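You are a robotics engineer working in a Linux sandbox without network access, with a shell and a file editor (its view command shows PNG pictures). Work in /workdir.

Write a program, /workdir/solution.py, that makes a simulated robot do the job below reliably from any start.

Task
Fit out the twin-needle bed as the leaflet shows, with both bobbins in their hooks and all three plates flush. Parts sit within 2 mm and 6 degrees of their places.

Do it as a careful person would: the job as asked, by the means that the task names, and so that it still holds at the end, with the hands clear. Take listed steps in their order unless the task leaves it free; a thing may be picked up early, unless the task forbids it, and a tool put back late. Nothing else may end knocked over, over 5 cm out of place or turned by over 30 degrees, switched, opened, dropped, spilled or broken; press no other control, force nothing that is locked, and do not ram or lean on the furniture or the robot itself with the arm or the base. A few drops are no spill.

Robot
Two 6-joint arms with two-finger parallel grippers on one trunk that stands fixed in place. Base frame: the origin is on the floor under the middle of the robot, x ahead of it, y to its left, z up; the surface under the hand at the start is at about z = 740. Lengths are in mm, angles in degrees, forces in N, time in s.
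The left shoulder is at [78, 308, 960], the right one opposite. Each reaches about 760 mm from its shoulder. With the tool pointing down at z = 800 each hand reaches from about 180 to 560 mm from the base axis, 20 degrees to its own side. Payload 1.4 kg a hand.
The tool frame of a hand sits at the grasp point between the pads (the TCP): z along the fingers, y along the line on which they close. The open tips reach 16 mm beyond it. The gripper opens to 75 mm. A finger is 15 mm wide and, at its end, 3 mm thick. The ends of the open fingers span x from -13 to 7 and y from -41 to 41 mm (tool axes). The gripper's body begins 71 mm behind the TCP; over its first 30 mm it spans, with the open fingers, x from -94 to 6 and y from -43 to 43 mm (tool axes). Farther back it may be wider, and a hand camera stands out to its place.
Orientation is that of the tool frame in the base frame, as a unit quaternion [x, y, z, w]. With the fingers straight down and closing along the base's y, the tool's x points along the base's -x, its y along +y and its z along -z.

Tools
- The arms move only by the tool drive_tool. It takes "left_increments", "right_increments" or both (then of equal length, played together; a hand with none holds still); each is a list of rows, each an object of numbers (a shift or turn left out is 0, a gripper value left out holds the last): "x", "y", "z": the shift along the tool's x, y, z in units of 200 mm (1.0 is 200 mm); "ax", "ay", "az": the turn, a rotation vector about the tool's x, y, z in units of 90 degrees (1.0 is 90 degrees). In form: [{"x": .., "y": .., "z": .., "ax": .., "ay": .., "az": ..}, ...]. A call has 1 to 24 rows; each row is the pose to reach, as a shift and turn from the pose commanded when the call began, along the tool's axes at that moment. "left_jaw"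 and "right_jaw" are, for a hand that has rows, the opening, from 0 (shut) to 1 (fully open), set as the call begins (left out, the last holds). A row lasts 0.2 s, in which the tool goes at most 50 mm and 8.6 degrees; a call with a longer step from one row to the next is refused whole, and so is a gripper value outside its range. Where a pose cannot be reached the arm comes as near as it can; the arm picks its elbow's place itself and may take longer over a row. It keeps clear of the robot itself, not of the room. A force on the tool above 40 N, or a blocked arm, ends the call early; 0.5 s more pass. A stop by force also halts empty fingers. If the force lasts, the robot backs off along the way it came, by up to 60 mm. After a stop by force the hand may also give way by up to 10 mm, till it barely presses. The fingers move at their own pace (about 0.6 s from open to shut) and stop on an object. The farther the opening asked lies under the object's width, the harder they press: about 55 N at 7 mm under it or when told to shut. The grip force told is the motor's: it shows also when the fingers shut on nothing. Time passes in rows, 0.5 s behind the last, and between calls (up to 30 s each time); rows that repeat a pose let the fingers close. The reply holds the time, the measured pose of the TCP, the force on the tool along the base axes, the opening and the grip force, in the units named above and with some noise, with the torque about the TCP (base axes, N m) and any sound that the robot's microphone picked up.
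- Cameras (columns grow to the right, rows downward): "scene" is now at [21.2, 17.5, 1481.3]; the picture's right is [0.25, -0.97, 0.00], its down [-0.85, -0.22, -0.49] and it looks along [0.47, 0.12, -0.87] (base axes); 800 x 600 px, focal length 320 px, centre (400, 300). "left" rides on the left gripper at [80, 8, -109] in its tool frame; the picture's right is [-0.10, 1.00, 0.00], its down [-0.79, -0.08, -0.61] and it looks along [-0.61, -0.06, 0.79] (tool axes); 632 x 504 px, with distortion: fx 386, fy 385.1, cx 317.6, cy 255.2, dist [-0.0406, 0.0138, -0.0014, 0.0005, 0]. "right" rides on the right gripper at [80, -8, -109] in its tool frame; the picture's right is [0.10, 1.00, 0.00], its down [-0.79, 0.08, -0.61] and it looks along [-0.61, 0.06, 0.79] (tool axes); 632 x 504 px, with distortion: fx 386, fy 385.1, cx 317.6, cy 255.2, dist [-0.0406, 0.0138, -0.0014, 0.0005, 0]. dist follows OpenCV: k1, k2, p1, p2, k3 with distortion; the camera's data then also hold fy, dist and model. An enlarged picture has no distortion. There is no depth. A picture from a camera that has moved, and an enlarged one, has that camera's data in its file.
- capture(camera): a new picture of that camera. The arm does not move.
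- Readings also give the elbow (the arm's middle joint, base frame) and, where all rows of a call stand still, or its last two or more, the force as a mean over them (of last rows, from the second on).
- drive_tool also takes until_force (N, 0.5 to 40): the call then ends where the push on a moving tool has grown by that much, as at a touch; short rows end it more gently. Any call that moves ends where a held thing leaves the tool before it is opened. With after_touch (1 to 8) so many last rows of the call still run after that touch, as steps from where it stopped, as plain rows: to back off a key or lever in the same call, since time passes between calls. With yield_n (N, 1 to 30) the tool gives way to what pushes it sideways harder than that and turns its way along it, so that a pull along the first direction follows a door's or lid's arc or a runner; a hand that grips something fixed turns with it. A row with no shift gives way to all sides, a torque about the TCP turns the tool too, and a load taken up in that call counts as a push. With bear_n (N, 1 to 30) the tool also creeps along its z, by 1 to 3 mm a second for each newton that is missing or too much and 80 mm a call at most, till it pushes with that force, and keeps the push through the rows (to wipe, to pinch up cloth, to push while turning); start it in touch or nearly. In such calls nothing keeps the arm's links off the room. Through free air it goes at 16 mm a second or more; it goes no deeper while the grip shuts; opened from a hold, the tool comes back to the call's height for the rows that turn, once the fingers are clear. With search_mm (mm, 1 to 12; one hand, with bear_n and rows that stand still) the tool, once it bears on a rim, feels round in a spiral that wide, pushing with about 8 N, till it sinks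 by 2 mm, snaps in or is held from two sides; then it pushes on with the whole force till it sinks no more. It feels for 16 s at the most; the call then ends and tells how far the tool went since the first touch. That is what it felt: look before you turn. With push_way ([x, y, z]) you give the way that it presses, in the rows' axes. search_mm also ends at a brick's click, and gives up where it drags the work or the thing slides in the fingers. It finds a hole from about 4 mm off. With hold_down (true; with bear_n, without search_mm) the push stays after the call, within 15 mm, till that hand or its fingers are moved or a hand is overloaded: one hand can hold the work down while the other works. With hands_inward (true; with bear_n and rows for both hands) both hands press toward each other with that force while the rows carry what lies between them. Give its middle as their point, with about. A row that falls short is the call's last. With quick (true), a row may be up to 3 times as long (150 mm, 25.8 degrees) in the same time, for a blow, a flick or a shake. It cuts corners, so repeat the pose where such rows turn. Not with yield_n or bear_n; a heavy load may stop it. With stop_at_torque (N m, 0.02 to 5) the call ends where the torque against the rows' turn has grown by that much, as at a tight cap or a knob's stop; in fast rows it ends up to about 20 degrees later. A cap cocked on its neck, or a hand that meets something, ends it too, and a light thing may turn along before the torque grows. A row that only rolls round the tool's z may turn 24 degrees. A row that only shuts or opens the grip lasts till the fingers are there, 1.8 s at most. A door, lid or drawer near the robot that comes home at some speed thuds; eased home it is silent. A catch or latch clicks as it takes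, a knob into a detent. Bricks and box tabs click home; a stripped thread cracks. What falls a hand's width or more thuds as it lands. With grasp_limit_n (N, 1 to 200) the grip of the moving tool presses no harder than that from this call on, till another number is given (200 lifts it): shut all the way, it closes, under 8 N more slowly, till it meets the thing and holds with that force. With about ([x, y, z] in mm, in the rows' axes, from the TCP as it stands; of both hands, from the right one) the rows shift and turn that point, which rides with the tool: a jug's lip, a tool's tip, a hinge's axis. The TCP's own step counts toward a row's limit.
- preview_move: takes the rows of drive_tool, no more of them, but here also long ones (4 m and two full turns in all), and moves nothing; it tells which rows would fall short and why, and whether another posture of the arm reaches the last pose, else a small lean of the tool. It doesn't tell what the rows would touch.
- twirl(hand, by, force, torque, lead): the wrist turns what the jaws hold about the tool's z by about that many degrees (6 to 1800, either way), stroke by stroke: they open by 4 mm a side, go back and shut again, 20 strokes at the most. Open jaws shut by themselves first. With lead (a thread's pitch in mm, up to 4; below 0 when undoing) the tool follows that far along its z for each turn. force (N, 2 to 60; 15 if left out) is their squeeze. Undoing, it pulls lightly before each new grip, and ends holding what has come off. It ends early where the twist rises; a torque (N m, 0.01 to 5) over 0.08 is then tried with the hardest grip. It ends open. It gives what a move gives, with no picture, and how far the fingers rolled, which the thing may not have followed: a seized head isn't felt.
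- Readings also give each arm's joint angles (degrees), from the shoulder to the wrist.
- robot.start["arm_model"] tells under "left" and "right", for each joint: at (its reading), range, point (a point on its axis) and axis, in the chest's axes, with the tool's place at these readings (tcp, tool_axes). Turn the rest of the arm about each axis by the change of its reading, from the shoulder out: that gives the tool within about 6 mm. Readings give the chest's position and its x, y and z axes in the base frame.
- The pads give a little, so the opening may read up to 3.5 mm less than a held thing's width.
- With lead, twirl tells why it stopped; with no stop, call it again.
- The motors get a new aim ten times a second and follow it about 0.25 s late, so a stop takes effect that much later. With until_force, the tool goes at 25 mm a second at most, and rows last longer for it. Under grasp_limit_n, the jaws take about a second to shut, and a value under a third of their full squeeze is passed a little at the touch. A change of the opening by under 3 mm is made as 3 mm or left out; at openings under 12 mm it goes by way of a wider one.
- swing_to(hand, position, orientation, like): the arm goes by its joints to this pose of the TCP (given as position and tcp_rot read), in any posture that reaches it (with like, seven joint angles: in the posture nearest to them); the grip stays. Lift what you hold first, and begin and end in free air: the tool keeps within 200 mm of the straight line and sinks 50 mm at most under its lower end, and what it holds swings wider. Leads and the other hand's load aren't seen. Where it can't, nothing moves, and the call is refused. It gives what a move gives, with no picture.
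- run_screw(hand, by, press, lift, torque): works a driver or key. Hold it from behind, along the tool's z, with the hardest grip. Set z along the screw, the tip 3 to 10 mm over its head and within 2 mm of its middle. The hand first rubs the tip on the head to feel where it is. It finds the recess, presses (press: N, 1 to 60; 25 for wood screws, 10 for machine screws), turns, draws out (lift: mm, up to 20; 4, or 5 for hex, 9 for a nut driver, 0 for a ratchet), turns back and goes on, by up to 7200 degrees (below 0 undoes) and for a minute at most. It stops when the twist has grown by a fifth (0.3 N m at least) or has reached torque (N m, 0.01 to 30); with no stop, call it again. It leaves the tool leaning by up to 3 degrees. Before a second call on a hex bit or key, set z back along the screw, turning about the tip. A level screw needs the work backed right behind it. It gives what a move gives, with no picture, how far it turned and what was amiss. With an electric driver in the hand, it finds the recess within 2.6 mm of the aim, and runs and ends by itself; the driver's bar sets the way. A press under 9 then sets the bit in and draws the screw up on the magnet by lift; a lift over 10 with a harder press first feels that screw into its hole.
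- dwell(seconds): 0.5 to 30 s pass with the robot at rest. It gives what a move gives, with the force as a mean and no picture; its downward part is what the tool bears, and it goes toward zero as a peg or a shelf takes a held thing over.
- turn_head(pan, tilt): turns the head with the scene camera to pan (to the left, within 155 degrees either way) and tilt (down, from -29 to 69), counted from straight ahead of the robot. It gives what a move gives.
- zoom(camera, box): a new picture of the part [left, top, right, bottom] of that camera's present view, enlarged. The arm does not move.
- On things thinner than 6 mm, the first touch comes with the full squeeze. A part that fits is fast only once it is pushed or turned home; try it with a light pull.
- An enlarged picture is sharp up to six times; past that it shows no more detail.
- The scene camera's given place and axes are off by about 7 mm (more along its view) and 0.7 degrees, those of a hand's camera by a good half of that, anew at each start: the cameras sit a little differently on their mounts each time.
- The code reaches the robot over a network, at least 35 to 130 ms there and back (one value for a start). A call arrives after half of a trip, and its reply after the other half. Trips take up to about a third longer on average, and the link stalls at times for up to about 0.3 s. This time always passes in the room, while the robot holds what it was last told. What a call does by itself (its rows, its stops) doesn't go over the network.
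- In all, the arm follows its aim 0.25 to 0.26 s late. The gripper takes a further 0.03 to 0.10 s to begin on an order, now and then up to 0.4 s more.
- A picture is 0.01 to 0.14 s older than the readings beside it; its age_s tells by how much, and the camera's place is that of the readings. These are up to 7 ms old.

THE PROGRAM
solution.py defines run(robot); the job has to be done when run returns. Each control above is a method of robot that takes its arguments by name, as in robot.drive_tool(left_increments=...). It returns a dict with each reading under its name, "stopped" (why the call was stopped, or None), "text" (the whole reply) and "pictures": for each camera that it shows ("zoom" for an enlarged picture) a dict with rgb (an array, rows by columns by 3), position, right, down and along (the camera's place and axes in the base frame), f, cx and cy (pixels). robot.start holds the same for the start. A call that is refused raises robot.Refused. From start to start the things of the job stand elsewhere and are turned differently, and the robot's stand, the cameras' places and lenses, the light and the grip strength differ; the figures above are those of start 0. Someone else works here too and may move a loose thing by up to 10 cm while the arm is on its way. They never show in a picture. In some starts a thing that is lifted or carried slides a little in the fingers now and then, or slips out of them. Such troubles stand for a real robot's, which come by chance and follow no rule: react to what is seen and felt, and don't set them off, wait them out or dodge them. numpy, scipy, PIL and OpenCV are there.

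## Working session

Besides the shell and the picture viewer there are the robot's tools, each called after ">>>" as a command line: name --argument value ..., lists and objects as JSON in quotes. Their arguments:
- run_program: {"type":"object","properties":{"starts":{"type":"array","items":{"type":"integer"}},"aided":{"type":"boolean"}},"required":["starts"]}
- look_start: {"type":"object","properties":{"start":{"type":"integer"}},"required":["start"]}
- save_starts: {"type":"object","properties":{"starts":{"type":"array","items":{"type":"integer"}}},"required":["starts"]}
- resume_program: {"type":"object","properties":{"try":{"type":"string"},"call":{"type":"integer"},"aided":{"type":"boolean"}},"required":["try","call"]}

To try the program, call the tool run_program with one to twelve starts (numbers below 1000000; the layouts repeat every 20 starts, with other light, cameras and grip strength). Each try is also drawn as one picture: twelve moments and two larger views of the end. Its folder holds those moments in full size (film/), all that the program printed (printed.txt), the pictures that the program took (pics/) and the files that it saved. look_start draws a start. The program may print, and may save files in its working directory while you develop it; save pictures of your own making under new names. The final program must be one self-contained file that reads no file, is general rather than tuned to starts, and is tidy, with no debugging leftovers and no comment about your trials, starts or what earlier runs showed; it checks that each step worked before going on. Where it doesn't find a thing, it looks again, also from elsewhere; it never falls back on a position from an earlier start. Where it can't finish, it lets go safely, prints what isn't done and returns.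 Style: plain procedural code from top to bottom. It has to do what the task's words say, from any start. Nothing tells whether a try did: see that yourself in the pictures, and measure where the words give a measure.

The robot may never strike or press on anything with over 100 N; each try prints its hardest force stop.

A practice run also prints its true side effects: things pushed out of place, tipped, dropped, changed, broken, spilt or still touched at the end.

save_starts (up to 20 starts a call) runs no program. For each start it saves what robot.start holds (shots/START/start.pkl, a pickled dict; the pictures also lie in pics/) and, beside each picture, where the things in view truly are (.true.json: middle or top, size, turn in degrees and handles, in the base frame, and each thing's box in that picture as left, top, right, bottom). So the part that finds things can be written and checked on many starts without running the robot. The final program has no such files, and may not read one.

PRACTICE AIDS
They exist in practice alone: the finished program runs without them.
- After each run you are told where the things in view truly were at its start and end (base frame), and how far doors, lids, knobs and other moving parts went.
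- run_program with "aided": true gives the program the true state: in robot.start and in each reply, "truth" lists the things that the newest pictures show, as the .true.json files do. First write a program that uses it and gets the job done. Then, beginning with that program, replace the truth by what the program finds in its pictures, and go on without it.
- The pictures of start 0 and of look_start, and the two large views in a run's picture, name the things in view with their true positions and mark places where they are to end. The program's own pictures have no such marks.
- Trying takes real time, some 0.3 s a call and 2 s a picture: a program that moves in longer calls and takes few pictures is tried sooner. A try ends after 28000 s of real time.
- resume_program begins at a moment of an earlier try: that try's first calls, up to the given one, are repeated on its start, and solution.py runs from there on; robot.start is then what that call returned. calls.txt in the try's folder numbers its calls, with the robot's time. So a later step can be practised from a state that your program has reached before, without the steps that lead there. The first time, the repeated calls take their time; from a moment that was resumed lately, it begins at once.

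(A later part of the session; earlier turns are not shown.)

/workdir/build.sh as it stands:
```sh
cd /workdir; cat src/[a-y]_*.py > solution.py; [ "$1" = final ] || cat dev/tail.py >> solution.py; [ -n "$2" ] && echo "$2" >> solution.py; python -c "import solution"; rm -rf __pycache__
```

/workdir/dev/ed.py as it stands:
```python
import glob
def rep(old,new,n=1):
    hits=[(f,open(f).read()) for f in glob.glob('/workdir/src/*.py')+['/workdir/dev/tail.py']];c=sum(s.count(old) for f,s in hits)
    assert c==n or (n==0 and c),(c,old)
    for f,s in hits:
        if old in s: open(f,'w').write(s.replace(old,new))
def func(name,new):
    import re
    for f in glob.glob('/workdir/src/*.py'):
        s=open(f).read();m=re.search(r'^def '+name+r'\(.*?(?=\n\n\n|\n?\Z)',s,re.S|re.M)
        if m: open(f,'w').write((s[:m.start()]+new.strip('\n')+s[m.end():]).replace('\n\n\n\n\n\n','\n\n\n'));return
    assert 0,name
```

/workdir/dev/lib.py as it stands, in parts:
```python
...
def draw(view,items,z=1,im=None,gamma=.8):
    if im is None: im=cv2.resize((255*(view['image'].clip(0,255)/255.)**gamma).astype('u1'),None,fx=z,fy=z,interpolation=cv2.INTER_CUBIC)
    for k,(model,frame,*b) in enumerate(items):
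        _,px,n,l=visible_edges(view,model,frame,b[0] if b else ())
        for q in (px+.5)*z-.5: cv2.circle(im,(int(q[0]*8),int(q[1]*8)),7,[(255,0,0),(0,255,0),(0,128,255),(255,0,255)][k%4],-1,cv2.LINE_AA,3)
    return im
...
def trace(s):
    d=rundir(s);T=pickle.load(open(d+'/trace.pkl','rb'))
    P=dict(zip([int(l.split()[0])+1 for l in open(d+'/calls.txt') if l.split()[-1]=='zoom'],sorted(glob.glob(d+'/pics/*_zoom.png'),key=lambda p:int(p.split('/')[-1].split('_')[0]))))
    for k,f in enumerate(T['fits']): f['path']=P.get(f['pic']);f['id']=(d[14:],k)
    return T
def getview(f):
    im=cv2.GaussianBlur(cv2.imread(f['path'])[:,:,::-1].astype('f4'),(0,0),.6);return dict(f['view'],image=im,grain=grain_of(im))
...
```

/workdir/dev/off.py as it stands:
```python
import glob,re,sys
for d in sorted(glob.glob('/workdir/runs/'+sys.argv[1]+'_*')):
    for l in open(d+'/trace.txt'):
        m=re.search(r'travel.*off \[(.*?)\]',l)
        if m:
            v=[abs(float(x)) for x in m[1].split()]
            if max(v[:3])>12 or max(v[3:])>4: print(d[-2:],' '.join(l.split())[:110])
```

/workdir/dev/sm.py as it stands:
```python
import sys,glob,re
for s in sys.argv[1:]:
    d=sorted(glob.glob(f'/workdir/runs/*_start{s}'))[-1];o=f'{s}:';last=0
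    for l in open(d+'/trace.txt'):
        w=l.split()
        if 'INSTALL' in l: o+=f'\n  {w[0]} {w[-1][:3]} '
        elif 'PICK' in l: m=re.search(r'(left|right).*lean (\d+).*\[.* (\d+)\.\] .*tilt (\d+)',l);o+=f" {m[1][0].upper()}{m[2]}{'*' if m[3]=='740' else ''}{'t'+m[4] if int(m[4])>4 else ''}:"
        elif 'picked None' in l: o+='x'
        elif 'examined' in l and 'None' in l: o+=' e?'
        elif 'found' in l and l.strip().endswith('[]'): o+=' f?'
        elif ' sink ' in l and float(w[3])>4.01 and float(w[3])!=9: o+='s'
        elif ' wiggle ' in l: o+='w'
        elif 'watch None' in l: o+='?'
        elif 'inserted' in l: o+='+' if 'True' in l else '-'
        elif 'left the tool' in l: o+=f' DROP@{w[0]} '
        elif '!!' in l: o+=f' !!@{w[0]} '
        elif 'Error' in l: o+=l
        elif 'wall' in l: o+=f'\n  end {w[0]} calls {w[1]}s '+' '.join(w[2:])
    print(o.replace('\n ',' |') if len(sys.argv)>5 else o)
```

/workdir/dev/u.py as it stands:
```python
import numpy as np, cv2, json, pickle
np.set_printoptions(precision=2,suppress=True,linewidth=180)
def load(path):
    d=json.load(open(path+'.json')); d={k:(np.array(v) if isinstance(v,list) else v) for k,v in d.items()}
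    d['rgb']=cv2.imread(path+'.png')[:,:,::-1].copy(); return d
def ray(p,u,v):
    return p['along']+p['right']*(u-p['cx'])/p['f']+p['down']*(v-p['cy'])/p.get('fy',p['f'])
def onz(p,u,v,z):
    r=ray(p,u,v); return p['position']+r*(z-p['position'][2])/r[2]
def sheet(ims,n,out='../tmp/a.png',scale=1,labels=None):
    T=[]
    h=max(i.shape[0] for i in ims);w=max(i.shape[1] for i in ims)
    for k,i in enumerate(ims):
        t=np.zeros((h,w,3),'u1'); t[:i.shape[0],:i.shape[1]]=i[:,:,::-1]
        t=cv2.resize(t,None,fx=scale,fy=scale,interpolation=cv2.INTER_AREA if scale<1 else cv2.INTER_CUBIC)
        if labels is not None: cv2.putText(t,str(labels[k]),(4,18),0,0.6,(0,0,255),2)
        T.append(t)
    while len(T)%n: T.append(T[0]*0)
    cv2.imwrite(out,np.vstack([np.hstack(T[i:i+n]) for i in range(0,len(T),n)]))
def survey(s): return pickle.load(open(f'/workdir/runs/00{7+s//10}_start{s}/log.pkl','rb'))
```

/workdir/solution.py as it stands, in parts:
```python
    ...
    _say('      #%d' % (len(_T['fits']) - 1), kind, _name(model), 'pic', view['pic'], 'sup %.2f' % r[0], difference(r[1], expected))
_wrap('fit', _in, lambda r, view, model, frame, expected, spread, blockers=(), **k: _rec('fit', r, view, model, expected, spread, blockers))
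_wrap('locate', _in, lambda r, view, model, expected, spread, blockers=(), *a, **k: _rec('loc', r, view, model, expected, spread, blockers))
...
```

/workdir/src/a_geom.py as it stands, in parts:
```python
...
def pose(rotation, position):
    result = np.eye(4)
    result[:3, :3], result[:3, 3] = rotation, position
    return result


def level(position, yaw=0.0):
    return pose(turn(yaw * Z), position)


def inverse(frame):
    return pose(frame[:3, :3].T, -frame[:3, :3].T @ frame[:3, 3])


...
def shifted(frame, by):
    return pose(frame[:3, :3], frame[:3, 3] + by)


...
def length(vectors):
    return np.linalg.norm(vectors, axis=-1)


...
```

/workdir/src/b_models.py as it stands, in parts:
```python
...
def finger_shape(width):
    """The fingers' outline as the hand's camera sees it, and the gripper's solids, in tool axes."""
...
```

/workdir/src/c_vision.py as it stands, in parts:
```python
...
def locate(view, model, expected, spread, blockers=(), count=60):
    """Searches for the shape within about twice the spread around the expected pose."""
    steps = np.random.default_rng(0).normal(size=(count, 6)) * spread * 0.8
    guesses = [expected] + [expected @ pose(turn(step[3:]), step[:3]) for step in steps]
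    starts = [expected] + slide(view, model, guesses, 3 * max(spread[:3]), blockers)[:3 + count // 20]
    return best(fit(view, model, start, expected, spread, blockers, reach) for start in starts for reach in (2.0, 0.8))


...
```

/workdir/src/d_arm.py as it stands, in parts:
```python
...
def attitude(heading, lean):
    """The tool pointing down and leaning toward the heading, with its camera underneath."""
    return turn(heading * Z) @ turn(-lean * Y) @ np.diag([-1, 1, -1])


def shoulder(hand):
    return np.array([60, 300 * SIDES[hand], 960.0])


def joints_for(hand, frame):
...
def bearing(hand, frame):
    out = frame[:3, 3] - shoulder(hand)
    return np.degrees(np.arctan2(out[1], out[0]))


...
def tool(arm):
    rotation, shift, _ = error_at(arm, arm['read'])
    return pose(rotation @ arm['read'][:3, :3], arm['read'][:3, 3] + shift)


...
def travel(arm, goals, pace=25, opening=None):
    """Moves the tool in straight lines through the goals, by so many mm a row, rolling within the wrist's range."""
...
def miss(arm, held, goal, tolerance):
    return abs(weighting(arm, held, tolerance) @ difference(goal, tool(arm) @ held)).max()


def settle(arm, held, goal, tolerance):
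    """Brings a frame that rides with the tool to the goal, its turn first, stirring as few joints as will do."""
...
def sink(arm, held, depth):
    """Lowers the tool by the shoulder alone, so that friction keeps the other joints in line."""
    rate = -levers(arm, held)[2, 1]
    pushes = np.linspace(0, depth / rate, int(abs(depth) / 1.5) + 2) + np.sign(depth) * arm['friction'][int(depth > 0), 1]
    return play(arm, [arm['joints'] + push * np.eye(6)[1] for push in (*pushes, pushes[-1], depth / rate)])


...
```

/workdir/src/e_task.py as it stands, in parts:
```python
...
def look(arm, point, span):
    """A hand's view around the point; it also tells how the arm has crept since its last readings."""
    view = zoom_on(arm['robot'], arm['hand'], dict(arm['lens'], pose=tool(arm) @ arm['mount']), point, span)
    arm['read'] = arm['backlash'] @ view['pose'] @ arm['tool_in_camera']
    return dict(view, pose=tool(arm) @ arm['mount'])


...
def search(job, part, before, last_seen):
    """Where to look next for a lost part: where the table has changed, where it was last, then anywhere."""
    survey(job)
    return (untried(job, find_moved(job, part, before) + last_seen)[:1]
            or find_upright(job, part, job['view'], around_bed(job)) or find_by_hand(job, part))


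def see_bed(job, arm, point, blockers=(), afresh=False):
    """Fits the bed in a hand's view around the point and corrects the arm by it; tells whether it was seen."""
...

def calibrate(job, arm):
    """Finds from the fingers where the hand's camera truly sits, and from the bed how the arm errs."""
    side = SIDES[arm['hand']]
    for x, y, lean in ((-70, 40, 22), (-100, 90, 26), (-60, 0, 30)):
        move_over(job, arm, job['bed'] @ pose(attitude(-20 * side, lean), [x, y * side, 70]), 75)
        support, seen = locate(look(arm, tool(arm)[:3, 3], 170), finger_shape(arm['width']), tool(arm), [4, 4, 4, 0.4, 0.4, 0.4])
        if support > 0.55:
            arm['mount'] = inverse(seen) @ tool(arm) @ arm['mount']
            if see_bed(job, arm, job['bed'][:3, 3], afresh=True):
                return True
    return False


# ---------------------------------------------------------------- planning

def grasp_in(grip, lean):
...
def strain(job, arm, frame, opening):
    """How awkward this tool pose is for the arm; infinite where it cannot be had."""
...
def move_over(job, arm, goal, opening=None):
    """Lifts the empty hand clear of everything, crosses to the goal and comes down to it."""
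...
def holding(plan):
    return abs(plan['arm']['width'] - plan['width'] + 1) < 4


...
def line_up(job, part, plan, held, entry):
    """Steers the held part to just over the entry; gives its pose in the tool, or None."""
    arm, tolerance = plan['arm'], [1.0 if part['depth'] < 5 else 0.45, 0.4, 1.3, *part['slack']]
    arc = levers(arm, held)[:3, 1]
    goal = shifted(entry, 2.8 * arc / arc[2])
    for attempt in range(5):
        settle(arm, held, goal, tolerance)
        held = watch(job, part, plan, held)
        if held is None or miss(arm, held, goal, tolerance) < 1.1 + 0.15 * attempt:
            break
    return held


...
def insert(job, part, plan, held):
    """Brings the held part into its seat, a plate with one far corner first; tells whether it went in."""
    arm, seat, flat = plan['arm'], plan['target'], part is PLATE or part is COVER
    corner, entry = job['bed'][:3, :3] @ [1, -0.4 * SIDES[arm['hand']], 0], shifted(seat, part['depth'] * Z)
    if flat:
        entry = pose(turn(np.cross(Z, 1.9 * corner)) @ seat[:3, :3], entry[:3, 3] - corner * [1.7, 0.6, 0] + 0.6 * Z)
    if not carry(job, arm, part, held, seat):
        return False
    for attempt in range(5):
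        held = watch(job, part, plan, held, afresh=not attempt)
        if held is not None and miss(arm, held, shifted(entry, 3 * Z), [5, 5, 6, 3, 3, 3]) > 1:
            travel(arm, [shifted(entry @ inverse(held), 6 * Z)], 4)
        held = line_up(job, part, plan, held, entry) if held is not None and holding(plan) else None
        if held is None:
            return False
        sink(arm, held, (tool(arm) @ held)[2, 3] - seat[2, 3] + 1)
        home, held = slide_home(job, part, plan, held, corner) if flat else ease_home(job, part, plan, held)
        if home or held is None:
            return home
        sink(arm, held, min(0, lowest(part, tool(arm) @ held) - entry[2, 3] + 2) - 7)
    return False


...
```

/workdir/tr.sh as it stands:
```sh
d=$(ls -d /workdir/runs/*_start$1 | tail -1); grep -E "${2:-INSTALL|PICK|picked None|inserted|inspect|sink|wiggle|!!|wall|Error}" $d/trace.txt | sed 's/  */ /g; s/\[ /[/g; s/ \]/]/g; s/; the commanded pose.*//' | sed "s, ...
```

```bash
cd /workdir; sh tr.sh 40 "travel|pulse|watch|!!|picked" | awk '$1>=372 && $1<=430' | cut -c1-110 | head -24;  sh tr.sh 40 "travel" | awk '$1>=495' | cut -c1-110 | head -5
```

```text
 372 568 travel left [388.37 185.2 830.7] off [-0.51 -1.34 -3.88 -0.22 0.55 -0.6] w 74.6
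 374 578 travel left [386.27 184.52 804.47] off [-0.07 0.52 -4.49 1.17 0.53 0.1] w 74.6
 376 580 travel left [385.04 181.93 781.87] off [0.87 -1.06 -2.53 0.51 0.22 -0.05] w 22.0
 378 583 travel left [385.16 181. 766.33] off [0.86 0.84 -1.83 0.09 0.29 0.15] w 22.0
 382 587 travel left [386.1 181.82 776.49] off [-3.75 1.23 -0.3 0.26 0.69 0.01] w 11.5
 382 587 picked [-0.84 0.05 -0.13 0.76 -0.15 0.2]
 383 592 travel left [538.34 147.02 843.86] off [-3.32 -0.8 -4.77 0.71 0.73 0.2] w 11.5
 385 592 watch [-2.32 4.42 19.12 0.43 1.13 0.19]
 386 597 travel left [538.18 147.02 830.68] off [-4.09 3.12 -5.62 0.3 1.29 0.21] w 11.5
 387 598 pulse [0. -0.21 0. -1.22 -0.48 0.1] [0. -0.1 0.1 -0.1 -0.1 0.]
 388 599 pulse [0. -0.2 0. -1.12 -0.41 0.] [0. 0. 0. -0.1 -0.3 0.]
 389 601 pulse [0. -0.22 0. -1.1 -0.09 0.08] [0. -0.1 0.3 -0.3 -0.1 0.1]
 390 602 pulse [0. 0. -0.57 -0.6 0. 0.] [0. 0.1 -0.2 0.1 0. 0.]
 391 604 pulse [0. 0. -0.58 -0.55 0. 0.] [0. 0.1 -0.1 0.1 0. 0.]
 392 605 pulse [0. -0.26 0. -0.96 0. 0.] [0. -0.1 0.2 -0.1 0. 0.]
 393 606 pulse [0. 0. -0.58 -0.56 0. 0.] [0. 0. -0.2 0.1 0. 0.]
 394 608 pulse [0. 0. -0.58 -0.53 0. 0.] [0. 0. 0.1 -0.1 0. 0.]
 396 608 watch [-6.62 3.36 3.76 0.05 3.01 -0.73]
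 397 610 pulse [-0.58 0.27 -1.2 0. 1.24 -1.01] [-0.43 0.5 -1. 1. 1.1 -0.9]
 398 611 pulse [0. -0.33 0. -1.12 -0.15 0.] [0. 0. 0. 0. -0.2 0.1]
 399 612 pulse [0. 0. -0.69 -0.57 0.09 0.] [0. 0.1 -0.1 0.1 0. 0.]
 400 614 pulse [0. -0.32 0. -1.05 0. 0.] [0. -0.1 0.1 -0.1 0. 0.]
 401 615 pulse [0. 0. -0.66 -0.6 0.09 -0.11] [0. 0.1 -0.3 0.2 0. -0.1]
 402 616 pulse [0. -0.22 0. -1.15 0. 0.] [0. -0.2 0.3 -0.1 0. 0.]
 495 731 travel left [310. 430. 960.] off [-0.91 -0.44 9.24 0.91 -1.04 0.28] w 32.0
 505 744 travel left [314.73 -132.35 813.15] off [0.1 -0.48 -0.3 -0.1 0.17 -0.08] w 74.8
 507 747 travel left [326.18 -122.65 779.29] off [0.05 -1.27 0.18 0.06 -0.28 0.17] w 74.8
 509 749 travel left [322.93 -124.8 764.32] off [3.58 -0.97 1.45 -0.41 -0.55 0.35] w 74.8
 516 757 travel left [325.63 -123.49 774.13] off [-1.25 2.16 -3.87 0.55 0.41 -0.06] w 52.2
```

```bash
cd /workdir/dev; python - <<'E'
from lib import *
T=trace(40);ims=[]
for f in T['fits']:
    if f['pic'] in(397,491,494) and f['model']=='bed' and f['pic'] not in [i for i,_ in ims]: ims.append((f['pic'],draw(getview(f),[])));print(f['pic'],f['view']['pose'][:3,3],f['support'])
sheet([b for a,b in ims],3,labels=[str(a) for a,b in ims],scale=.8)
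for a in T['anchors'][-24:-6]: print(a[1],a[2][:3,3],a[4])
E
ls ../runs/019_start40/film; sed -n '/^ *38[2-7] /p' ../runs/019_start40/calls.txt
```

```text
397 [420.24 156.19 904.46] 0.6148890219996338
491 [442.51 151.15 917.05] 0.8765807949777097
494 [436.67 152.51 933.55] 0.6213743552452271
[-15.82  53.9   48.04  63.86   3.9  -17.7 ] [538.77 162.01 819.25] see_bed
[-15.82  54.5   47.04  64.76   3.9  -17.7 ] [538.86 161.71 818.94] see_bed
[-16.26  53.9   47.04  63.56   5.   -17.8 ] [544.91 159.34 824.36] see_bed
[-16.26  54.1   47.14  63.56   5.1  -17.6 ] [544.37 160.12 822.28] see_bed
[-16.39  55.3   46.24  61.36   4.9  -17.7 ] [554.69 155.41 817.77] see_bed
[-16.35  55.9   45.64  58.56   6.2  -17.4 ] [568.23 156.01 816.28] see_bed
[-16.35  56.4   45.44  59.76   6.1  -17.3 ] [563.06 157.01 813.12] see_bed
[-16.35  55.7   45.74  59.66   6.1  -17.3 ] [564.06 156.78 817.43] see_bed
[-16.11  64.8   26.74  78.96   3.7  -17.  ] [548.76 156.52 821.28] see_bed
[-15.7   68.2   18.94  86.66   3.5  -17.1 ] [541.68 161.54 826.62] see_bed
[-15.22  67.8   19.44  87.06   2.7  -17.6 ] [538.84 163.87 827.18] see_bed
[-15.22  68.3   18.44  87.46   2.3  -17.6 ] [540.39 162.15 828.38] see_bed
[-15.22  70.2   16.14  88.66   2.3  -17.5 ] [539.6  162.53 821.69] see_bed
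[-15.22  74.     6.84  98.26   2.8  -17.6 ] [526.66 167.69 832.45] see_bed
[-59.55  52.9   49.94  68.76  13.8  -53.1 ] [ 311.09 -116.42  818.02] levelled
[-57.41  55.    53.84  62.36  12.7  -50.8 ] [ 323.79 -106.91  784.98] levelled
[-57.46  56.3   55.64  59.26  11.6  -50.7 ] [ 320.27 -107.7   767.5 ] levelled
[-57.46  56.3   55.64  59.26  12.8  -51.3 ] [ 323.41 -106.24  767.6 ] levelled
00_0s.png
01_38s.png
02_71s.png
03_108s.png
04_155s.png
05_236s.png
06_308s.png
07_413s.png
08_539s.png
09_614s.png
10_720s.png
11_790s.png
382 587.3 s drive_tool
383 592.5 s drive_tool
384 592.5 s zoom
385 592.8 s zoom
386 596.6 s drive_tool
387 598.0 s drive_tool
```

View /workdir/tmp/a.png

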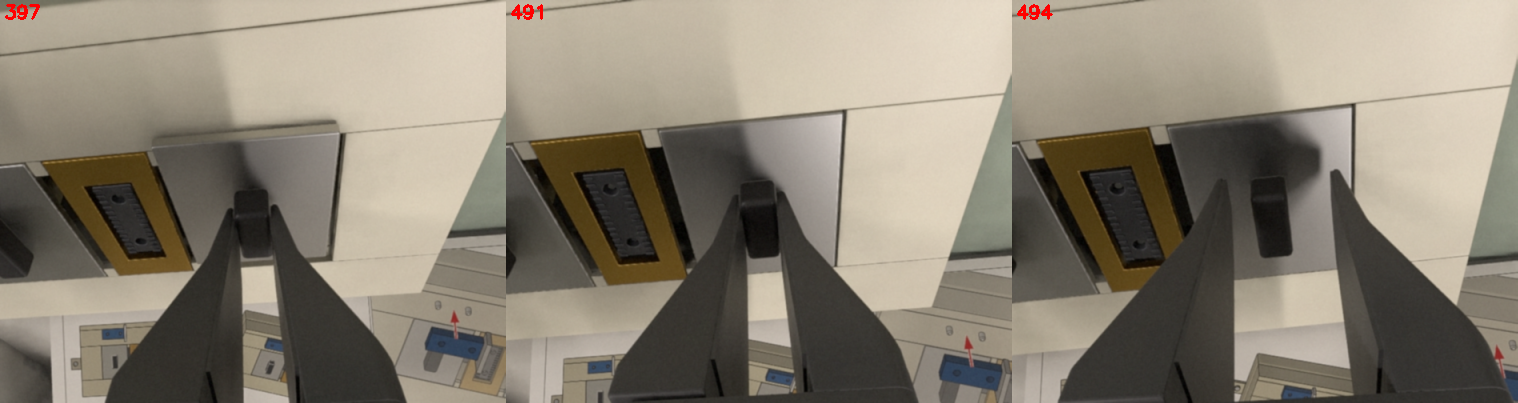

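```bash
cd /workdir/dev; python - <<'E'
import glob,re,numpy as np
Z=[];W=[]
for d in sorted(glob.glob('/workdir/runs/01[89]_*')):
    L=[l for l in open(d+'/trace.txt') if re.search('travel|watch|picked',l)]
    for i,l in enumerate(L[:-4]):
        if 'picked' in l and 'watch' in L[i+2] and 'travel' in L[i+3] and 'watch [' in L[i+4]:
            g=lambda s:[float(x) for x in re.findall(r'\[(.*?)\]',s)[-1].split()]
            Z.append(g(L[i+3]));W.append(g(L[i+4]))
np.set_printoptions(precision=1,suppress=True);print(len(Z),np.percentile(Z,[0,10,50,90,100],axis=0))
from ed import *
rep('''    for attempt in range(5):
        settle(arm, held, goal, tolerance)
''','''    for attempt in range(5):
        over = (tool(arm) @ held - goal)[2, 3]
        if over < -2:
            sink(arm, held, over - 1)
        settle(arm, held, goal, tolerance)
''')
rep('''        if held is not None and miss(arm, held, shifted(entry, 3 * Z), [5, 5, 6, 3, 3, 3]) > 1:
            travel(arm, [shifted(entry @ inverse(held), 6 * Z)], 4)
        held = line_up(job, part, plan, held, entry) if held is not None and holding(plan) else None
''','''        if held is None or attempt and strain(job, arm, entry @ inverse(held), plan['width']) > plan['cost'] + 100:
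            return False
        if miss(arm, held, shifted(entry, 3 * Z), [5, 5, 6, 3, 3, 3]) > 1:
            travel(arm, [shifted(entry @ inverse(held), 6 * Z)], 4)
        held = line_up(job, part, plan, held, entry) if holding(plan) else None
''')
func('calibrate','''
def calibrate(job, arm):
    """Finds from the fingers where the hand's camera truly sits, and from the bed how the arm errs."""
    facing = level(job['bed'][:3, 3], bearing(arm['hand'], job['bed']))
    distance = length((facing[:3, 3] - shoulder(arm['hand']))[:2])
    for back, aside, lean in ((75, 0, 26), (110, 40, 24), (60, -40, 30)):
        move_over(job, arm, facing @ pose(attitude(0, lean), [-max(back, distance - 540), aside, 70]), 75)
        view = look(arm, tool(arm)[:3, 3], 170)
        support, seen = locate(view, finger_shape(arm['width']), tool(arm), [4, 4, 4, 0.4, 0.4, 0.4])
        if support > 0.5:
            arm['mount'] = inverse(seen) @ tool(arm) @ arm['mount']
            if see_bed(job, arm, job['bed'][:3, 3], afresh=True):
                return True
    return False
''')
E
grep -h "loc fingers" ../runs/01[789]*/trace.txt | awk '{print $9}' | sort | tr '\n' ' '; python - <<'E'
from lib import *
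for d in (380,450,540):
    print(d,joints_for('left',pose(attitude(0,26),[60+d,300,870])))
E
```

```text
100 [[-5.7 -4.2 -7.1 -0.7 -0.4 -0.8]
 [-3.9 -2.3 -5.5 -0.4 -0.2 -0.3]
 [-0.9  0.7 -2.3  0.1  0.4  0.1]
 [ 1.6  2.9  1.8  0.5  1.   0.4]
 [ 2.7  5.   3.5  0.9  1.5  0.6]]
0.71 0.72 0.75 0.76 0.76 0.77 0.77 0.77 0.78 0.78 0.79 0.80 0.80 0.81 0.81 0.81 0.81 0.82 0.82 0.82 0.83 0.83 0.83 0.83 0.84 0.84 0.86 0.87 0.87 0.89 0.89 0.91 380 [  0.    14.76 101.1   38.14   0.     0.  ]
450 [ 0.   28.79 81.17 44.04  0.    0.  ]
540 [ 0.   50.29 45.03 58.68  0.    0.  ]
```

```bash
cd /workdir/dev; python - <<'E'
from ed import *
rep("shifted(entry @ inverse(held), 6 * Z)","shifted(entry @ inverse(held), 7 * Z)")
E
cd ..; sh build.sh dev "CAP = 1200"
```

```text
(no output)
```

>>> run_program --starts '[43,44,45,46,47,48,49,50,51,53]'

```text
start 43: the program ran to its end; ended at 20 s after 16 calls; force stops 0; side effects: none; picture: runs/020_start43/film.png
truly, at the start (base frame, mm): topstitch bobbin middle [539.0, -195.0, 762.0], turned -56.0 degrees; hook cover middle [444.0, 232.0, 765.0], turned 17.0 degrees; topstitch bobbin middle [588.0, -161.0, 762.0], turned -56.0 degrees; hook cover middle [540.0, 262.0, 765.0], turned 17.0 degrees; twin feed dog middle [489.0, -229.0, 762.0], turned 34.0 degrees; brass throat plate middle [358.0, 206.0, 759.0], turned 17.0 degrees; edge guide middle [435.0, -264.0, 758.0], turned -56.0 degrees; bobbin board middle [509.0, -215.0, 750.0], turned -56.0 degrees; plate board middle [454.0, 235.0, 748.0], turned -73.0 degrees; tension disc middle [600.0, -565.0, 759.0], turned -90.0 degrees
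truly, at the end (base frame, mm): topstitch bobbin middle [539.0, -195.0, 762.0], turned -56.0 degrees; hook cover middle [444.0, 232.0, 765.0], turned 17.0 degrees; topstitch bobbin middle [588.0, -161.0, 762.0], turned -56.0 degrees; hook cover middle [540.0, 262.0, 765.0], turned 17.0 degrees; twin feed dog middle [489.0, -229.0, 762.0], turned 34.0 degrees; brass throat plate middle [358.0, 206.0, 759.0], turned 17.0 degrees; edge guide middle [435.0, -264.0, 758.0], turned -56.0 degrees; plate board middle [454.0, 235.0, 748.0], turned -73.0 degrees; leaflet middle [799.0, 170.0, 873.0], turned -90.0 degrees; bobbin board middle [509.0, -215.0, 750.0], turned -56.0 degrees; tension disc middle [600.0, -565.0, 759.0], turned -90.0 degrees; tension disc middle [660.0, -565.0, 759.0], turned -90.0 degrees
>() takes from 6 to 7 positional arguments but 8 were given

start 44: the program ran to its end; ended at 20 s after 16 calls; force stops 0; side effects: none; picture: runs/020_start44/film.png
truly, at the start (base frame, mm): topstitch bobbin middle [542.0, -147.0, 762.0], turned -112.0 degrees; hook cover middle [363.0, 270.0, 765.0], turned 22.0 degrees; topstitch bobbin middle [597.0, -169.0, 762.0], turned -112.0 degrees; hook cover middle [456.0, 307.0, 765.0], turned 22.0 degrees; twin feed dog middle [486.0, -124.0, 762.0], turned -22.0 degrees; brass throat plate middle [279.0, 237.0, 759.0], turned 22.0 degrees; edge guide middle [426.0, -100.0, 758.0], turned -112.0 degrees; bobbin board middle [509.0, -134.0, 750.0], turned -112.0 degrees; plate board middle [372.0, 274.0, 748.0], turned -68.0 degrees; tension disc middle [550.0, -515.0, 759.0], turned -90.0 degrees
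truly, at the end (base frame, mm): topstitch bobbin middle [542.0, -147.0, 762.0], turned -112.0 degrees; hook cover middle [363.0, 270.0, 765.0], turned 22.0 degrees; topstitch bobbin middle [597.0, -169.0, 762.0], turned -112.0 degrees; hook cover middle [456.0, 307.0, 765.0], turned 22.0 degrees; twin feed dog middle [486.0, -124.0, 762.0], turned -22.0 degrees; brass throat plate middle [279.0, 237.0, 759.0], turned 22.0 degrees; edge guide middle [426.0, -100.0, 758.0], turned -112.0 degrees; plate board middle [372.0, 274.0, 748.0], turned -68.0 degrees; leaflet middle [750.0, 220.0, 873.0], turned -91.0 degrees; bobbin board middle [509.0, -134.0, 750.0], turned -112.0 degrees; tension disc middle [550.0, -515.0, 759.0], turned -90.0 degrees; tension disc middle [610.0, -515.0, 759.0], turned -90.0 degrees; disc board middle [610.0, -575.0, 750.0], turned -90.0 degrees; felt washer middle [670.0, -515.0, 759.0], turned -90.0 degrees
>() takes from 6 to 7 positional arguments but 8 were given

start 45: the program ran to its end; ended at 19 s after 16 calls; force stops 0; side effects: none; picture: runs/020_start45/film.png
truly, at the start (base frame, mm): topstitch bobbin middle [503.0, -125.0, 762.0], turned -60.0 degrees; hook cover middle [459.0, 327.0, 765.0], turned -7.0 degrees; topstitch bobbin middle [555.0, -95.0, 762.0], turned -60.0 degrees; hook cover middle [558.0, 315.0, 765.0], turned -7.0 degrees; twin feed dog middle [451.0, -154.0, 762.0], turned 30.0 degrees; brass throat plate middle [370.0, 338.0, 759.0], turned -7.0 degrees; edge guide middle [394.0, -186.0, 758.0], turned -60.0 degrees; bobbin board middle [472.0, -142.0, 750.0], turned -60.0 degrees; plate board middle [469.0, 326.0, 748.0], turned -97.0 degrees; tension disc middle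 [550.0, -515.0, 759.0], turned -90.0 degrees
truly, at the end (base frame, mm): topstitch bobbin middle [503.0, -125.0, 762.0], turned -60.0 degrees; hook cover middle [459.0, 327.0, 765.0], turned -7.0 degrees; topstitch bobbin middle [555.0, -95.0, 762.0], turned -60.0 degrees; hook cover middle [558.0, 315.0, 765.0], turned -7.0 degrees; twin feed dog middle [451.0, -154.0, 762.0], turned 30.0 degrees; brass throat plate middle [370.0, 338.0, 759.0], turned -7.0 degrees; edge guide middle [394.0, -186.0, 758.0], turned -60.0 degrees; plate board middle [469.0, 326.0, 748.0], turned -97.0 degrees; leaflet middle [742.0, 219.0, 873.0], turned -91.0 degrees; bobbin board middle [472.0, -142.0, 750.0], turned -60.0 degrees; tension disc middle [550.0, -515.0, 759.0], turned -90.0 degrees; tension disc middle [610.0, -515.0, 759.0], turned -90.0 degrees; disc board middle [610.0, -575.0, 750.0], turned -90.0 degrees; felt washer middle [670.0, -515.0, 759.0], turned -90.0 degrees
>() takes from 6 to 7 positional arguments but 8 were given

start 46: the program ran to its end; ended at 21 s after 16 calls; force stops 0; side effects: none; picture: runs/020_start46/film.png
truly, at the start (base frame, mm): topstitch bobbin middle [435.0, -122.0, 762.0], turned -69.0 degrees; hook cover middle [389.0, 310.0, 765.0], turned 5.0 degrees; topstitch bobbin middle [491.0, -100.0, 762.0], turned -69.0 degrees; hook cover middle [488.0, 319.0, 765.0], turned 5.0 degrees; twin feed dog middle [379.0, -144.0, 762.0], turned 21.0 degrees; brass throat plate middle [299.0, 303.0, 759.0], turned 5.0 degrees; edge guide middle [318.0, -167.0, 758.0], turned -69.0 degrees; bobbin board middle [402.0, -135.0, 750.0], turned -69.0 degrees; plate board middle [399.0, 311.0, 748.0],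 turned -85.0 degrees
truly, at the end (base frame, mm): topstitch bobbin middle [435.0, -122.0, 762.0], turned -69.0 degrees; hook cover middle [389.0, 310.0, 765.0], turned 5.0 degrees; topstitch bobbin middle [491.0, -100.0, 762.0], turned -69.0 degrees; hook cover middle [488.0, 319.0, 765.0], turned 5.0 degrees; twin feed dog middle [379.0, -144.0, 762.0], turned 21.0 degrees; brass throat plate middle [299.0, 303.0, 759.0], turned 5.0 degrees; edge guide middle [318.0, -167.0, 758.0], turned -69.0 degrees; plate board middle [399.0, 311.0, 748.0], turned -85.0 degrees; bobbin board middle [402.0, -135.0, 750.0], turned -69.0 degrees; leaflet middle [789.0, 221.0, 873.0], turned -91.0 degrees; tension disc middle [550.0, -515.0, 759.0], turned -90.0 degrees; tension disc middle [610.0, -515.0, 759.0], turned -90.0 degrees; disc board middle [610.0, -575.0, 750.0], turned -90.0 degrees; felt washer middle [670.0, -515.0, 759.0], turned -90.0 degrees
>() takes from 6 to 7 positional arguments but 8 were given

start 47: the program ran to its end; ended at 18 s after 16 calls; force stops 0; side effects: none; picture: runs/020_start47/film.png
truly, at the start (base frame, mm): topstitch bobbin middle [529.0, -139.0, 762.0], turned -90.0 degrees; hook cover middle [389.0, 401.0, 765.0], turned 5.0 degrees; topstitch bobbin middle [589.0, -139.0, 762.0], turned -90.0 degrees; hook cover middle [488.0, 410.0, 765.0], turned 5.0 degrees; twin feed dog middle [469.0, -139.0, 762.0], turned 0.0 degrees; brass throat plate middle [299.0, 393.0, 759.0], turned 5.0 degrees; edge guide middle [404.0, -138.0, 758.0], turned -90.0 degrees; plate board middle [399.0, 402.0, 748.0], turned -85.0 degrees; bobbin board middle [494.0, -139.0, 750.0], turned -90.0 degrees; tension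 disc middle [550.0, -465.0, 759.0], turned -90.0 degrees; tension disc middle [610.0, -465.0, 759.0], turned -90.0 degrees
truly, at the end (base frame, mm): topstitch bobbin middle [529.0, -139.0, 762.0], turned -90.0 degrees; hook cover middle [389.0, 401.0, 765.0], turned 5.0 degrees; topstitch bobbin middle [589.0, -139.0, 762.0], turned -90.0 degrees; hook cover middle [488.0, 410.0, 765.0], turned 5.0 degrees; twin feed dog middle [469.0, -139.0, 762.0], turned 0.0 degrees; brass throat plate middle [299.0, 393.0, 759.0], turned 5.0 degrees; edge guide middle [404.0, -138.0, 758.0], turned -90.0 degrees; plate board middle [399.0, 402.0, 748.0], turned -85.0 degrees; leaflet middle [749.0, 271.0, 873.0], turned -88.0 degrees; tension disc middle [550.0, -465.0, 759.0], turned -90.0 degrees; bobbin board middle [494.0, -139.0, 750.0], turned -90.0 degrees; tension disc middle [610.0, -465.0, 759.0], turned -90.0 degrees; disc board middle [610.0, -525.0, 750.0], turned -90.0 degrees; felt washer middle [670.0, -465.0, 759.0], turned -90.0 degrees
>() takes from 6 to 7 positional arguments but 8 were given

start 48: the program ran to its end; ended at 19 s after 16 calls; force stops 0; side effects: none; picture: runs/020_start48/film.png
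truly, at the start (base frame, mm): topstitch bobbin middle [427.0, -164.0, 762.0], turned -118.0 degrees; hook cover middle [385.0, 325.0, 765.0], turned -2.0 degrees; topstitch bobbin middle [480.0, -193.0, 762.0], turned -118.0 degrees; hook cover middle [485.0, 321.0, 765.0], turned -2.0 degrees; twin feed dog middle [374.0, -136.0, 762.0], turned -28.0 degrees; brass throat plate middle [295.0, 328.0, 759.0], turned -2.0 degrees; edge guide middle [317.0, -105.0, 758.0], turned -118.0 degrees; plate board middle [395.0, 325.0, 748.0], turned -92.0 degrees; bobbin board middle [396.0, -148.0, 750.0], turned -118.0 degrees; tension disc middle [550.0, -515.0, 759.0], turned -90.0 degrees
truly, at the end (base frame, mm): topstitch bobbin middle [427.0, -164.0, 762.0], turned -118.0 degrees; hook cover middle [385.0, 325.0, 765.0], turned -2.0 degrees; topstitch bobbin middle [480.0, -193.0, 762.0], turned -118.0 degrees; hook cover middle [485.0, 321.0, 765.0], turned -2.0 degrees; twin feed dog middle [374.0, -136.0, 762.0], turned -28.0 degrees; brass throat plate middle [295.0, 328.0, 759.0], turned -2.0 degrees; edge guide middle [317.0, -105.0, 758.0], turned -118.0 degrees; plate board middle [395.0, 325.0, 748.0], turned -92.0 degrees; leaflet middle [749.0, 220.0, 873.0], turned -90.0 degrees; bobbin board middle [396.0, -148.0, 750.0], turned -118.0 degrees; tension disc middle [550.0, -515.0, 759.0], turned -90.0 degrees; tension disc middle [610.0, -515.0, 759.0], turned -90.0 degrees; disc board middle [610.0, -575.0, 750.0], turned -90.0 degrees; felt washer middle [670.0, -515.0, 759.0], turned -90.0 degrees
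>() takes from 6 to 7 positional arguments but 8 were given

start 49: the program ran to its end; ended at 19 s after 16 calls; force stops 0; side effects: none; picture: runs/020_start49/film.png
truly, at the start (base frame, mm): topstitch bobbin middle [449.0, -144.0, 762.0], turned -84.0 degrees; hook cover middle [448.0, 338.0, 765.0], turned 15.0 degrees; topstitch bobbin middle [508.0, -139.0, 762.0], turned -84.0 degrees; hook cover middle [545.0, 363.0, 765.0], turned 15.0 degrees; twin feed dog middle [389.0, -150.0, 762.0], turned 6.0 degrees; brass throat plate middle [361.0, 315.0, 759.0], turned 15.0 degrees; edge guide middle [324.0, -156.0, 758.0], turned -84.0 degrees; bobbin board middle [414.0, -148.0, 750.0], turned -84.0 degrees; plate board middle [458.0, 340.0, 748.0], turned -75.0 degrees; tension disc middle [550.0, -515.0, 759.0], turned -90.0 degrees
truly, at the end (base frame, mm): topstitch bobbin middle [449.0, -144.0, 762.0], turned -84.0 degrees; hook cover middle [448.0, 338.0, 765.0], turned 15.0 degrees; topstitch bobbin middle [508.0, -139.0, 762.0], turned -84.0 degrees; hook cover middle [545.0, 363.0, 765.0], turned 15.0 degrees; twin feed dog middle [389.0, -150.0, 762.0], turned 6.0 degrees; brass throat plate middle [361.0, 315.0, 759.0], turned 15.0 degrees; edge guide middle [324.0, -156.0, 758.0], turned -84.0 degrees; plate board middle [458.0, 340.0, 748.0], turned -75.0 degrees; leaflet middle [743.0, 219.0, 873.0], turned -91.0 degrees; bobbin board middle [414.0, -148.0, 750.0], turned -84.0 degrees; tension disc middle [550.0, -515.0, 759.0], turned -90.0 degrees; tension disc middle [610.0, -515.0, 759.0], turned -90.0 degrees; disc board middle [610.0, -575.0, 750.0], turned -90.0 degrees; felt washer middle [670.0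, -515.0, 759.0], turned -90.0 degrees
>() takes from 6 to 7 positional arguments but 8 were given

start 50: the program ran to its end; ended at 19 s after 16 calls; force stops 0; side effects: none; picture: runs/020_start50/film.png
truly, at the start (base frame, mm): topstitch bobbin middle [556.0, -237.0, 762.0], turned -111.0 degrees; hook cover middle [411.0, 286.0, 765.0], turned -3.0 degrees; topstitch bobbin middle [611.0, -258.0, 762.0], turned -111.0 degrees; hook cover middle [511.0, 281.0, 765.0], turned -3.0 degrees; twin feed dog middle [500.0, -215.0, 762.0], turned -21.0 degrees; brass throat plate middle [322.0, 290.0, 759.0], turned -3.0 degrees; edge guide middle [439.0, -191.0, 758.0], turned -111.0 degrees; plate board middle [421.0, 285.0, 748.0], turned -93.0 degrees; bobbin board middle [523.0, -224.0, 750.0], turned -111.0 degrees
truly, at the end (base frame, mm): topstitch bobbin middle [556.0, -237.0, 762.0], turned -111.0 degrees; hook cover middle [411.0, 286.0, 765.0], turned -3.0 degrees; topstitch bobbin middle [611.0, -258.0, 762.0], turned -111.0 degrees; hook cover middle [511.0, 281.0, 765.0], turned -3.0 degrees; twin feed dog middle [500.0, -215.0, 762.0], turned -21.0 degrees; brass throat plate middle [322.0, 290.0, 759.0], turned -3.0 degrees; edge guide middle [439.0, -191.0, 758.0], turned -111.0 degrees; plate board middle [421.0, 285.0, 748.0], turned -93.0 degrees; leaflet middle [799.0, 170.0, 873.0], turned -90.0 degrees; bobbin board middle [523.0, -224.0, 750.0], turned -111.0 degrees; tension disc middle [600.0, -565.0, 759.0], turned -90.0 degrees; tension disc middle [660.0, -565.0, 759.0], turned -90.0 degrees
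>() takes from 6 to 7 positional arguments but 8 were given

start 51: the program ran to its end; ended at 19 s after 16 calls; force stops 0; side effects: none; picture: runs/020_start51/film.png
truly, at the start (base frame, mm): topstitch bobbin middle [488.0, 4.0, 762.0], turned -97.0 degrees; hook cover middle [434.0, 427.0, 765.0], turned 10.0 degrees; topstitch bobbin middle [548.0, -3.0, 762.0], turned -97.0 degrees; hook cover middle [533.0, 444.0, 765.0], turned 10.0 degrees; twin feed dog middle [429.0, 11.0, 762.0], turned -7.0 degrees; brass throat plate middle [346.0, 411.0, 759.0], turned 10.0 degrees; edge guide middle [364.0, 20.0, 758.0], turned -97.0 degrees; bobbin board middle [454.0, 8.0, 750.0], turned -97.0 degrees; plate board middle [444.0, 429.0, 748.0], turned -80.0 degrees
truly, at the end (base frame, mm): topstitch bobbin middle [488.0, 4.0, 762.0], turned -97.0 degrees; hook cover middle [434.0, 427.0, 765.0], turned 10.0 degrees; topstitch bobbin middle [548.0, -3.0, 762.0], turned -97.0 degrees; hook cover middle [533.0, 444.0, 765.0], turned 10.0 degrees; twin feed dog middle [429.0, 11.0, 762.0], turned -7.0 degrees; brass throat plate middle [346.0, 411.0, 759.0], turned 10.0 degrees; edge guide middle [364.0, 20.0, 758.0], turned -97.0 degrees; plate board middle [444.0, 429.0, 748.0], turned -80.0 degrees; bobbin board middle [454.0, 8.0, 750.0], turned -97.0 degrees; leaflet middle [749.0, 320.0, 873.0], turned -90.0 degrees; tension disc middle [550.0, -415.0, 759.0], turned -90.0 degrees; tension disc middle [610.0, -415.0, 759.0], turned -90.0 degrees; disc board middle [610.0, -475.0, 750.0], turned -90.0 degrees; felt washer middle [670.0, -415.0, 759.0], turned -90.0 degrees
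>() takes from 6 to 7 positional arguments but 8 were given

start 53: the program ran to its end; ended at 18 s after 16 calls; force stops 0; side effects: none; picture: runs/020_start53/film.png
truly, at the start (base frame, mm): topstitch bobbin middle [546.0, -160.0, 762.0], turned -119.0 degrees; hook cover middle [445.0, 319.0, 765.0], turned -3.0 degrees; topstitch bobbin middle [599.0, -190.0, 762.0], turned -119.0 degrees; hook cover middle [545.0, 313.0, 765.0], turned -3.0 degrees; twin feed dog middle [494.0, -131.0, 762.0], turned -29.0 degrees; brass throat plate middle [355.0, 324.0, 759.0], turned -3.0 degrees; edge guide middle [438.0, -99.0, 758.0], turned -119.0 degrees; bobbin board middle [516.0, -143.0, 750.0], turned -119.0 degrees; plate board middle [455.0, 318.0, 748.0], turned -93.0 degrees; tension disc middle [550.0, -515.0, 759.0], turned -90.0 degrees; tension disc middle [610.0, -515.0, 759.0], turned -90.0 degrees
truly, at the end (base frame, mm): topstitch bobbin middle [546.0, -160.0, 762.0], turned -119.0 degrees; hook cover middle [445.0, 319.0, 765.0], turned -3.0 degrees; topstitch bobbin middle [599.0, -190.0, 762.0], turned -119.0 degrees; hook cover middle [545.0, 313.0, 765.0], turned -3.0 degrees; twin feed dog middle [494.0, -131.0, 762.0], turned -29.0 degrees; brass throat plate middle [355.0, 324.0, 759.0], turned -3.0 degrees; edge guide middle [438.0, -99.0, 758.0], turned -119.0 degrees; plate board middle [455.0, 318.0, 748.0], turned -93.0 degrees; leaflet middle [749.0, 220.0, 873.0], turned -90.0 degrees; bobbin board middle [516.0, -143.0, 750.0], turned -119.0 degrees; tension disc middle [550.0, -515.0, 759.0], turned -90.0 degrees; tension disc middle [610.0, -515.0, 759.0], turned -90.0 degrees; disc board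 middle [610.0, -575.0, 750.0], turned -90.0 degrees; felt washer middle [670.0, -515.0, 759.0], turned -90.0 degrees
>() takes from 6 to 7 positional arguments but 8 were given
```

```bash
cd /workdir && python dev/sm.py 43 44 45 46 47 48 49 50 51 53; python dev/off.py 020 | grep -v "w 0.0"
```

```text
43:TypeError: <lambda>() takes from 6 to 7 positional arguments but 8 were given
 | end 16 calls 20s wall 20 cpu 4
44:TypeError: <lambda>() takes from 6 to 7 positional arguments but 8 were given
 | end 16 calls 20s wall 23 cpu 4
45:TypeError: <lambda>() takes from 6 to 7 positional arguments but 8 were given
 | end 16 calls 19s wall 23 cpu 4
46:TypeError: <lambda>() takes from 6 to 7 positional arguments but 8 were given
 | end 16 calls 21s wall 24 cpu 4
47:TypeError: <lambda>() takes from 6 to 7 positional arguments but 8 were given
 | end 16 calls 18s wall 21 cpu 4
48:TypeError: <lambda>() takes from 6 to 7 positional arguments but 8 were given
 | end 16 calls 19s wall 18 cpu 4
49:TypeError: <lambda>() takes from 6 to 7 positional arguments but 8 were given
 | end 16 calls 19s wall 22 cpu 4
50:TypeError: <lambda>() takes from 6 to 7 positional arguments but 8 were given
 | end 16 calls 19s wall 22 cpu 4
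51:TypeError: <lambda>() takes from 6 to 7 positional arguments but 8 were given
 | end 16 calls 19s wall 20 cpu 4
53:TypeError: <lambda>() takes from 6 to 7 positional arguments but 8 were given
 | end 16 calls 18s wall 23 cpu 4
```

```bash
cd /workdir/dev; python - <<'E'
from ed import *
rep("lambda r, view, model, frame, expected, spread, blockers=(), **k:","lambda r, view, model, frame, expected, spread, blockers=(), *a, **k:")
E
cd ..; sh build.sh dev "CAP = 1200"; python -m pyflakes solution.py 2>&1 | head -5
```

```text
python3.13: No module named pyflakes
```

>>> run_program --starts '[43,51]'

```text
start 43: the program ran to its end; ended at 635 s after 419 calls; force stops 0; side effects: none; picture: runs/021_start43/film.png
truly, at the start (base frame, mm): topstitch bobbin middle [539.0, -195.0, 762.0], turned -56.0 degrees; hook cover middle [444.0, 232.0, 765.0], turned 17.0 degrees; topstitch bobbin middle [588.0, -161.0, 762.0], turned -56.0 degrees; hook cover middle [540.0, 262.0, 765.0], turned 17.0 degrees; twin feed dog middle [489.0, -229.0, 762.0], turned 34.0 degrees; brass throat plate middle [358.0, 206.0, 759.0], turned 17.0 degrees; edge guide middle [435.0, -264.0, 758.0], turned -56.0 degrees; bobbin board middle [509.0, -215.0, 750.0], turned -56.0 degrees; plate board middle [454.0, 235.0, 748.0], turned -73.0 degrees; tension disc middle [600.0, -565.0, 759.0], turned -90.0 degrees
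truly, at the end (base frame, mm): hook cover middle [600.0, 9.0, 804.0], turned 90.0 degrees; hook cover middle [600.0, 110.0, 804.0], turned 90.0 degrees; twin feed dog middle [600.0, 60.0, 794.0], turned 90.0 degrees; brass throat plate middle [600.0, 60.0, 798.0], turned 90.0 degrees; edge guide middle [541.0, 10.0, 809.0], turned -90.0 degrees; plate board middle [454.0, 235.0, 748.0], turned -73.0 degrees; bobbin board middle [509.0, -215.0, 750.0], turned -56.0 degrees; tension disc middle [600.0, -565.0, 759.0], turned -90.0 degrees; tension disc middle [660.0, -565.0, 759.0], turned -90.0 degrees
truly, parts that move: blue kit box lid flap turns from 90 (shut) to 0 (open) degrees: 0 at the start, 0 to 0 on the way, 0 at the end
The bed is fitted out.

start 51: the program ran to its end; ended at 522 s after 372 calls; force stops 0; side effects: none; picture: runs/021_start51/film.png
truly, at the start (base frame, mm): topstitch bobbin middle [488.0, 4.0, 762.0], turned -97.0 degrees; hook cover middle [434.0, 427.0, 765.0], turned 10.0 degrees; topstitch bobbin middle [548.0, -3.0, 762.0], turned -97.0 degrees; hook cover middle [533.0, 444.0, 765.0], turned 10.0 degrees; twin feed dog middle [429.0, 11.0, 762.0], turned -7.0 degrees; brass throat plate middle [346.0, 411.0, 759.0], turned 10.0 degrees; edge guide middle [364.0, 20.0, 758.0], turned -97.0 degrees; bobbin board middle [454.0, 8.0, 750.0], turned -97.0 degrees; plate board middle [444.0, 429.0, 748.0], turned -80.0 degrees
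truly, at the end (base frame, mm): hook cover middle [550.0, 159.0, 804.0], turned -90.0 degrees; hook cover middle [550.0, 261.0, 804.0], turned -90.0 degrees; twin feed dog middle [550.0, 210.0, 794.0], turned 90.0 degrees; brass throat plate middle [550.0, 210.0, 798.0], turned -90.0 degrees; edge guide middle [491.0, 161.0, 809.0], turned -90.0 degrees; plate board middle [444.0, 429.0, 748.0], turned -80.0 degrees; tension disc middle [550.0, -415.0, 759.0], turned -90.0 degrees; tension disc middle [610.0, -415.0, 759.0], turned -90.0 degrees; disc board middle [610.0, -475.0, 750.0], turned -90.0 degrees; felt washer middle [670.0, -415.0, 759.0], turned -90.0 degrees; leaflet middle [749.0, 320.0, 873.0], turned -90.0 degrees
truly, parts that move: blue kit box lid flap turns from 90 (shut) to 0 (open) degrees: 0 at the start, 0 to 0 on the way, 0 at the end
The bed is fitted out.
```

```bash
cd /workdir && python dev/sm.py 43 51 | tr '\n' '|'; python dev/off.py 021 | grep -v "w 0.0"
```

```text
43:|  23 bob  R14*: L30:s+|  92 bob  R30*: L38:s+|  153 dog  R14*: L34:s+|  218 pla  L34:sw+|  273 cov  L38:sw+|  327 cov  L30:sw+|  382 gui  R34:s+|  end 419 calls 635s wall 575 cpu 67|51:|  23 bob  L18:s+|  76 bob  L30:s+|  122 dog  L14:sw+|  174 pla  L14:sw+|  218 cov  L14:sw+|  264 cov  L14:sw+|  330 gui  L14:s+|  end 372 calls 522s wall 477 cpu 61|
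```

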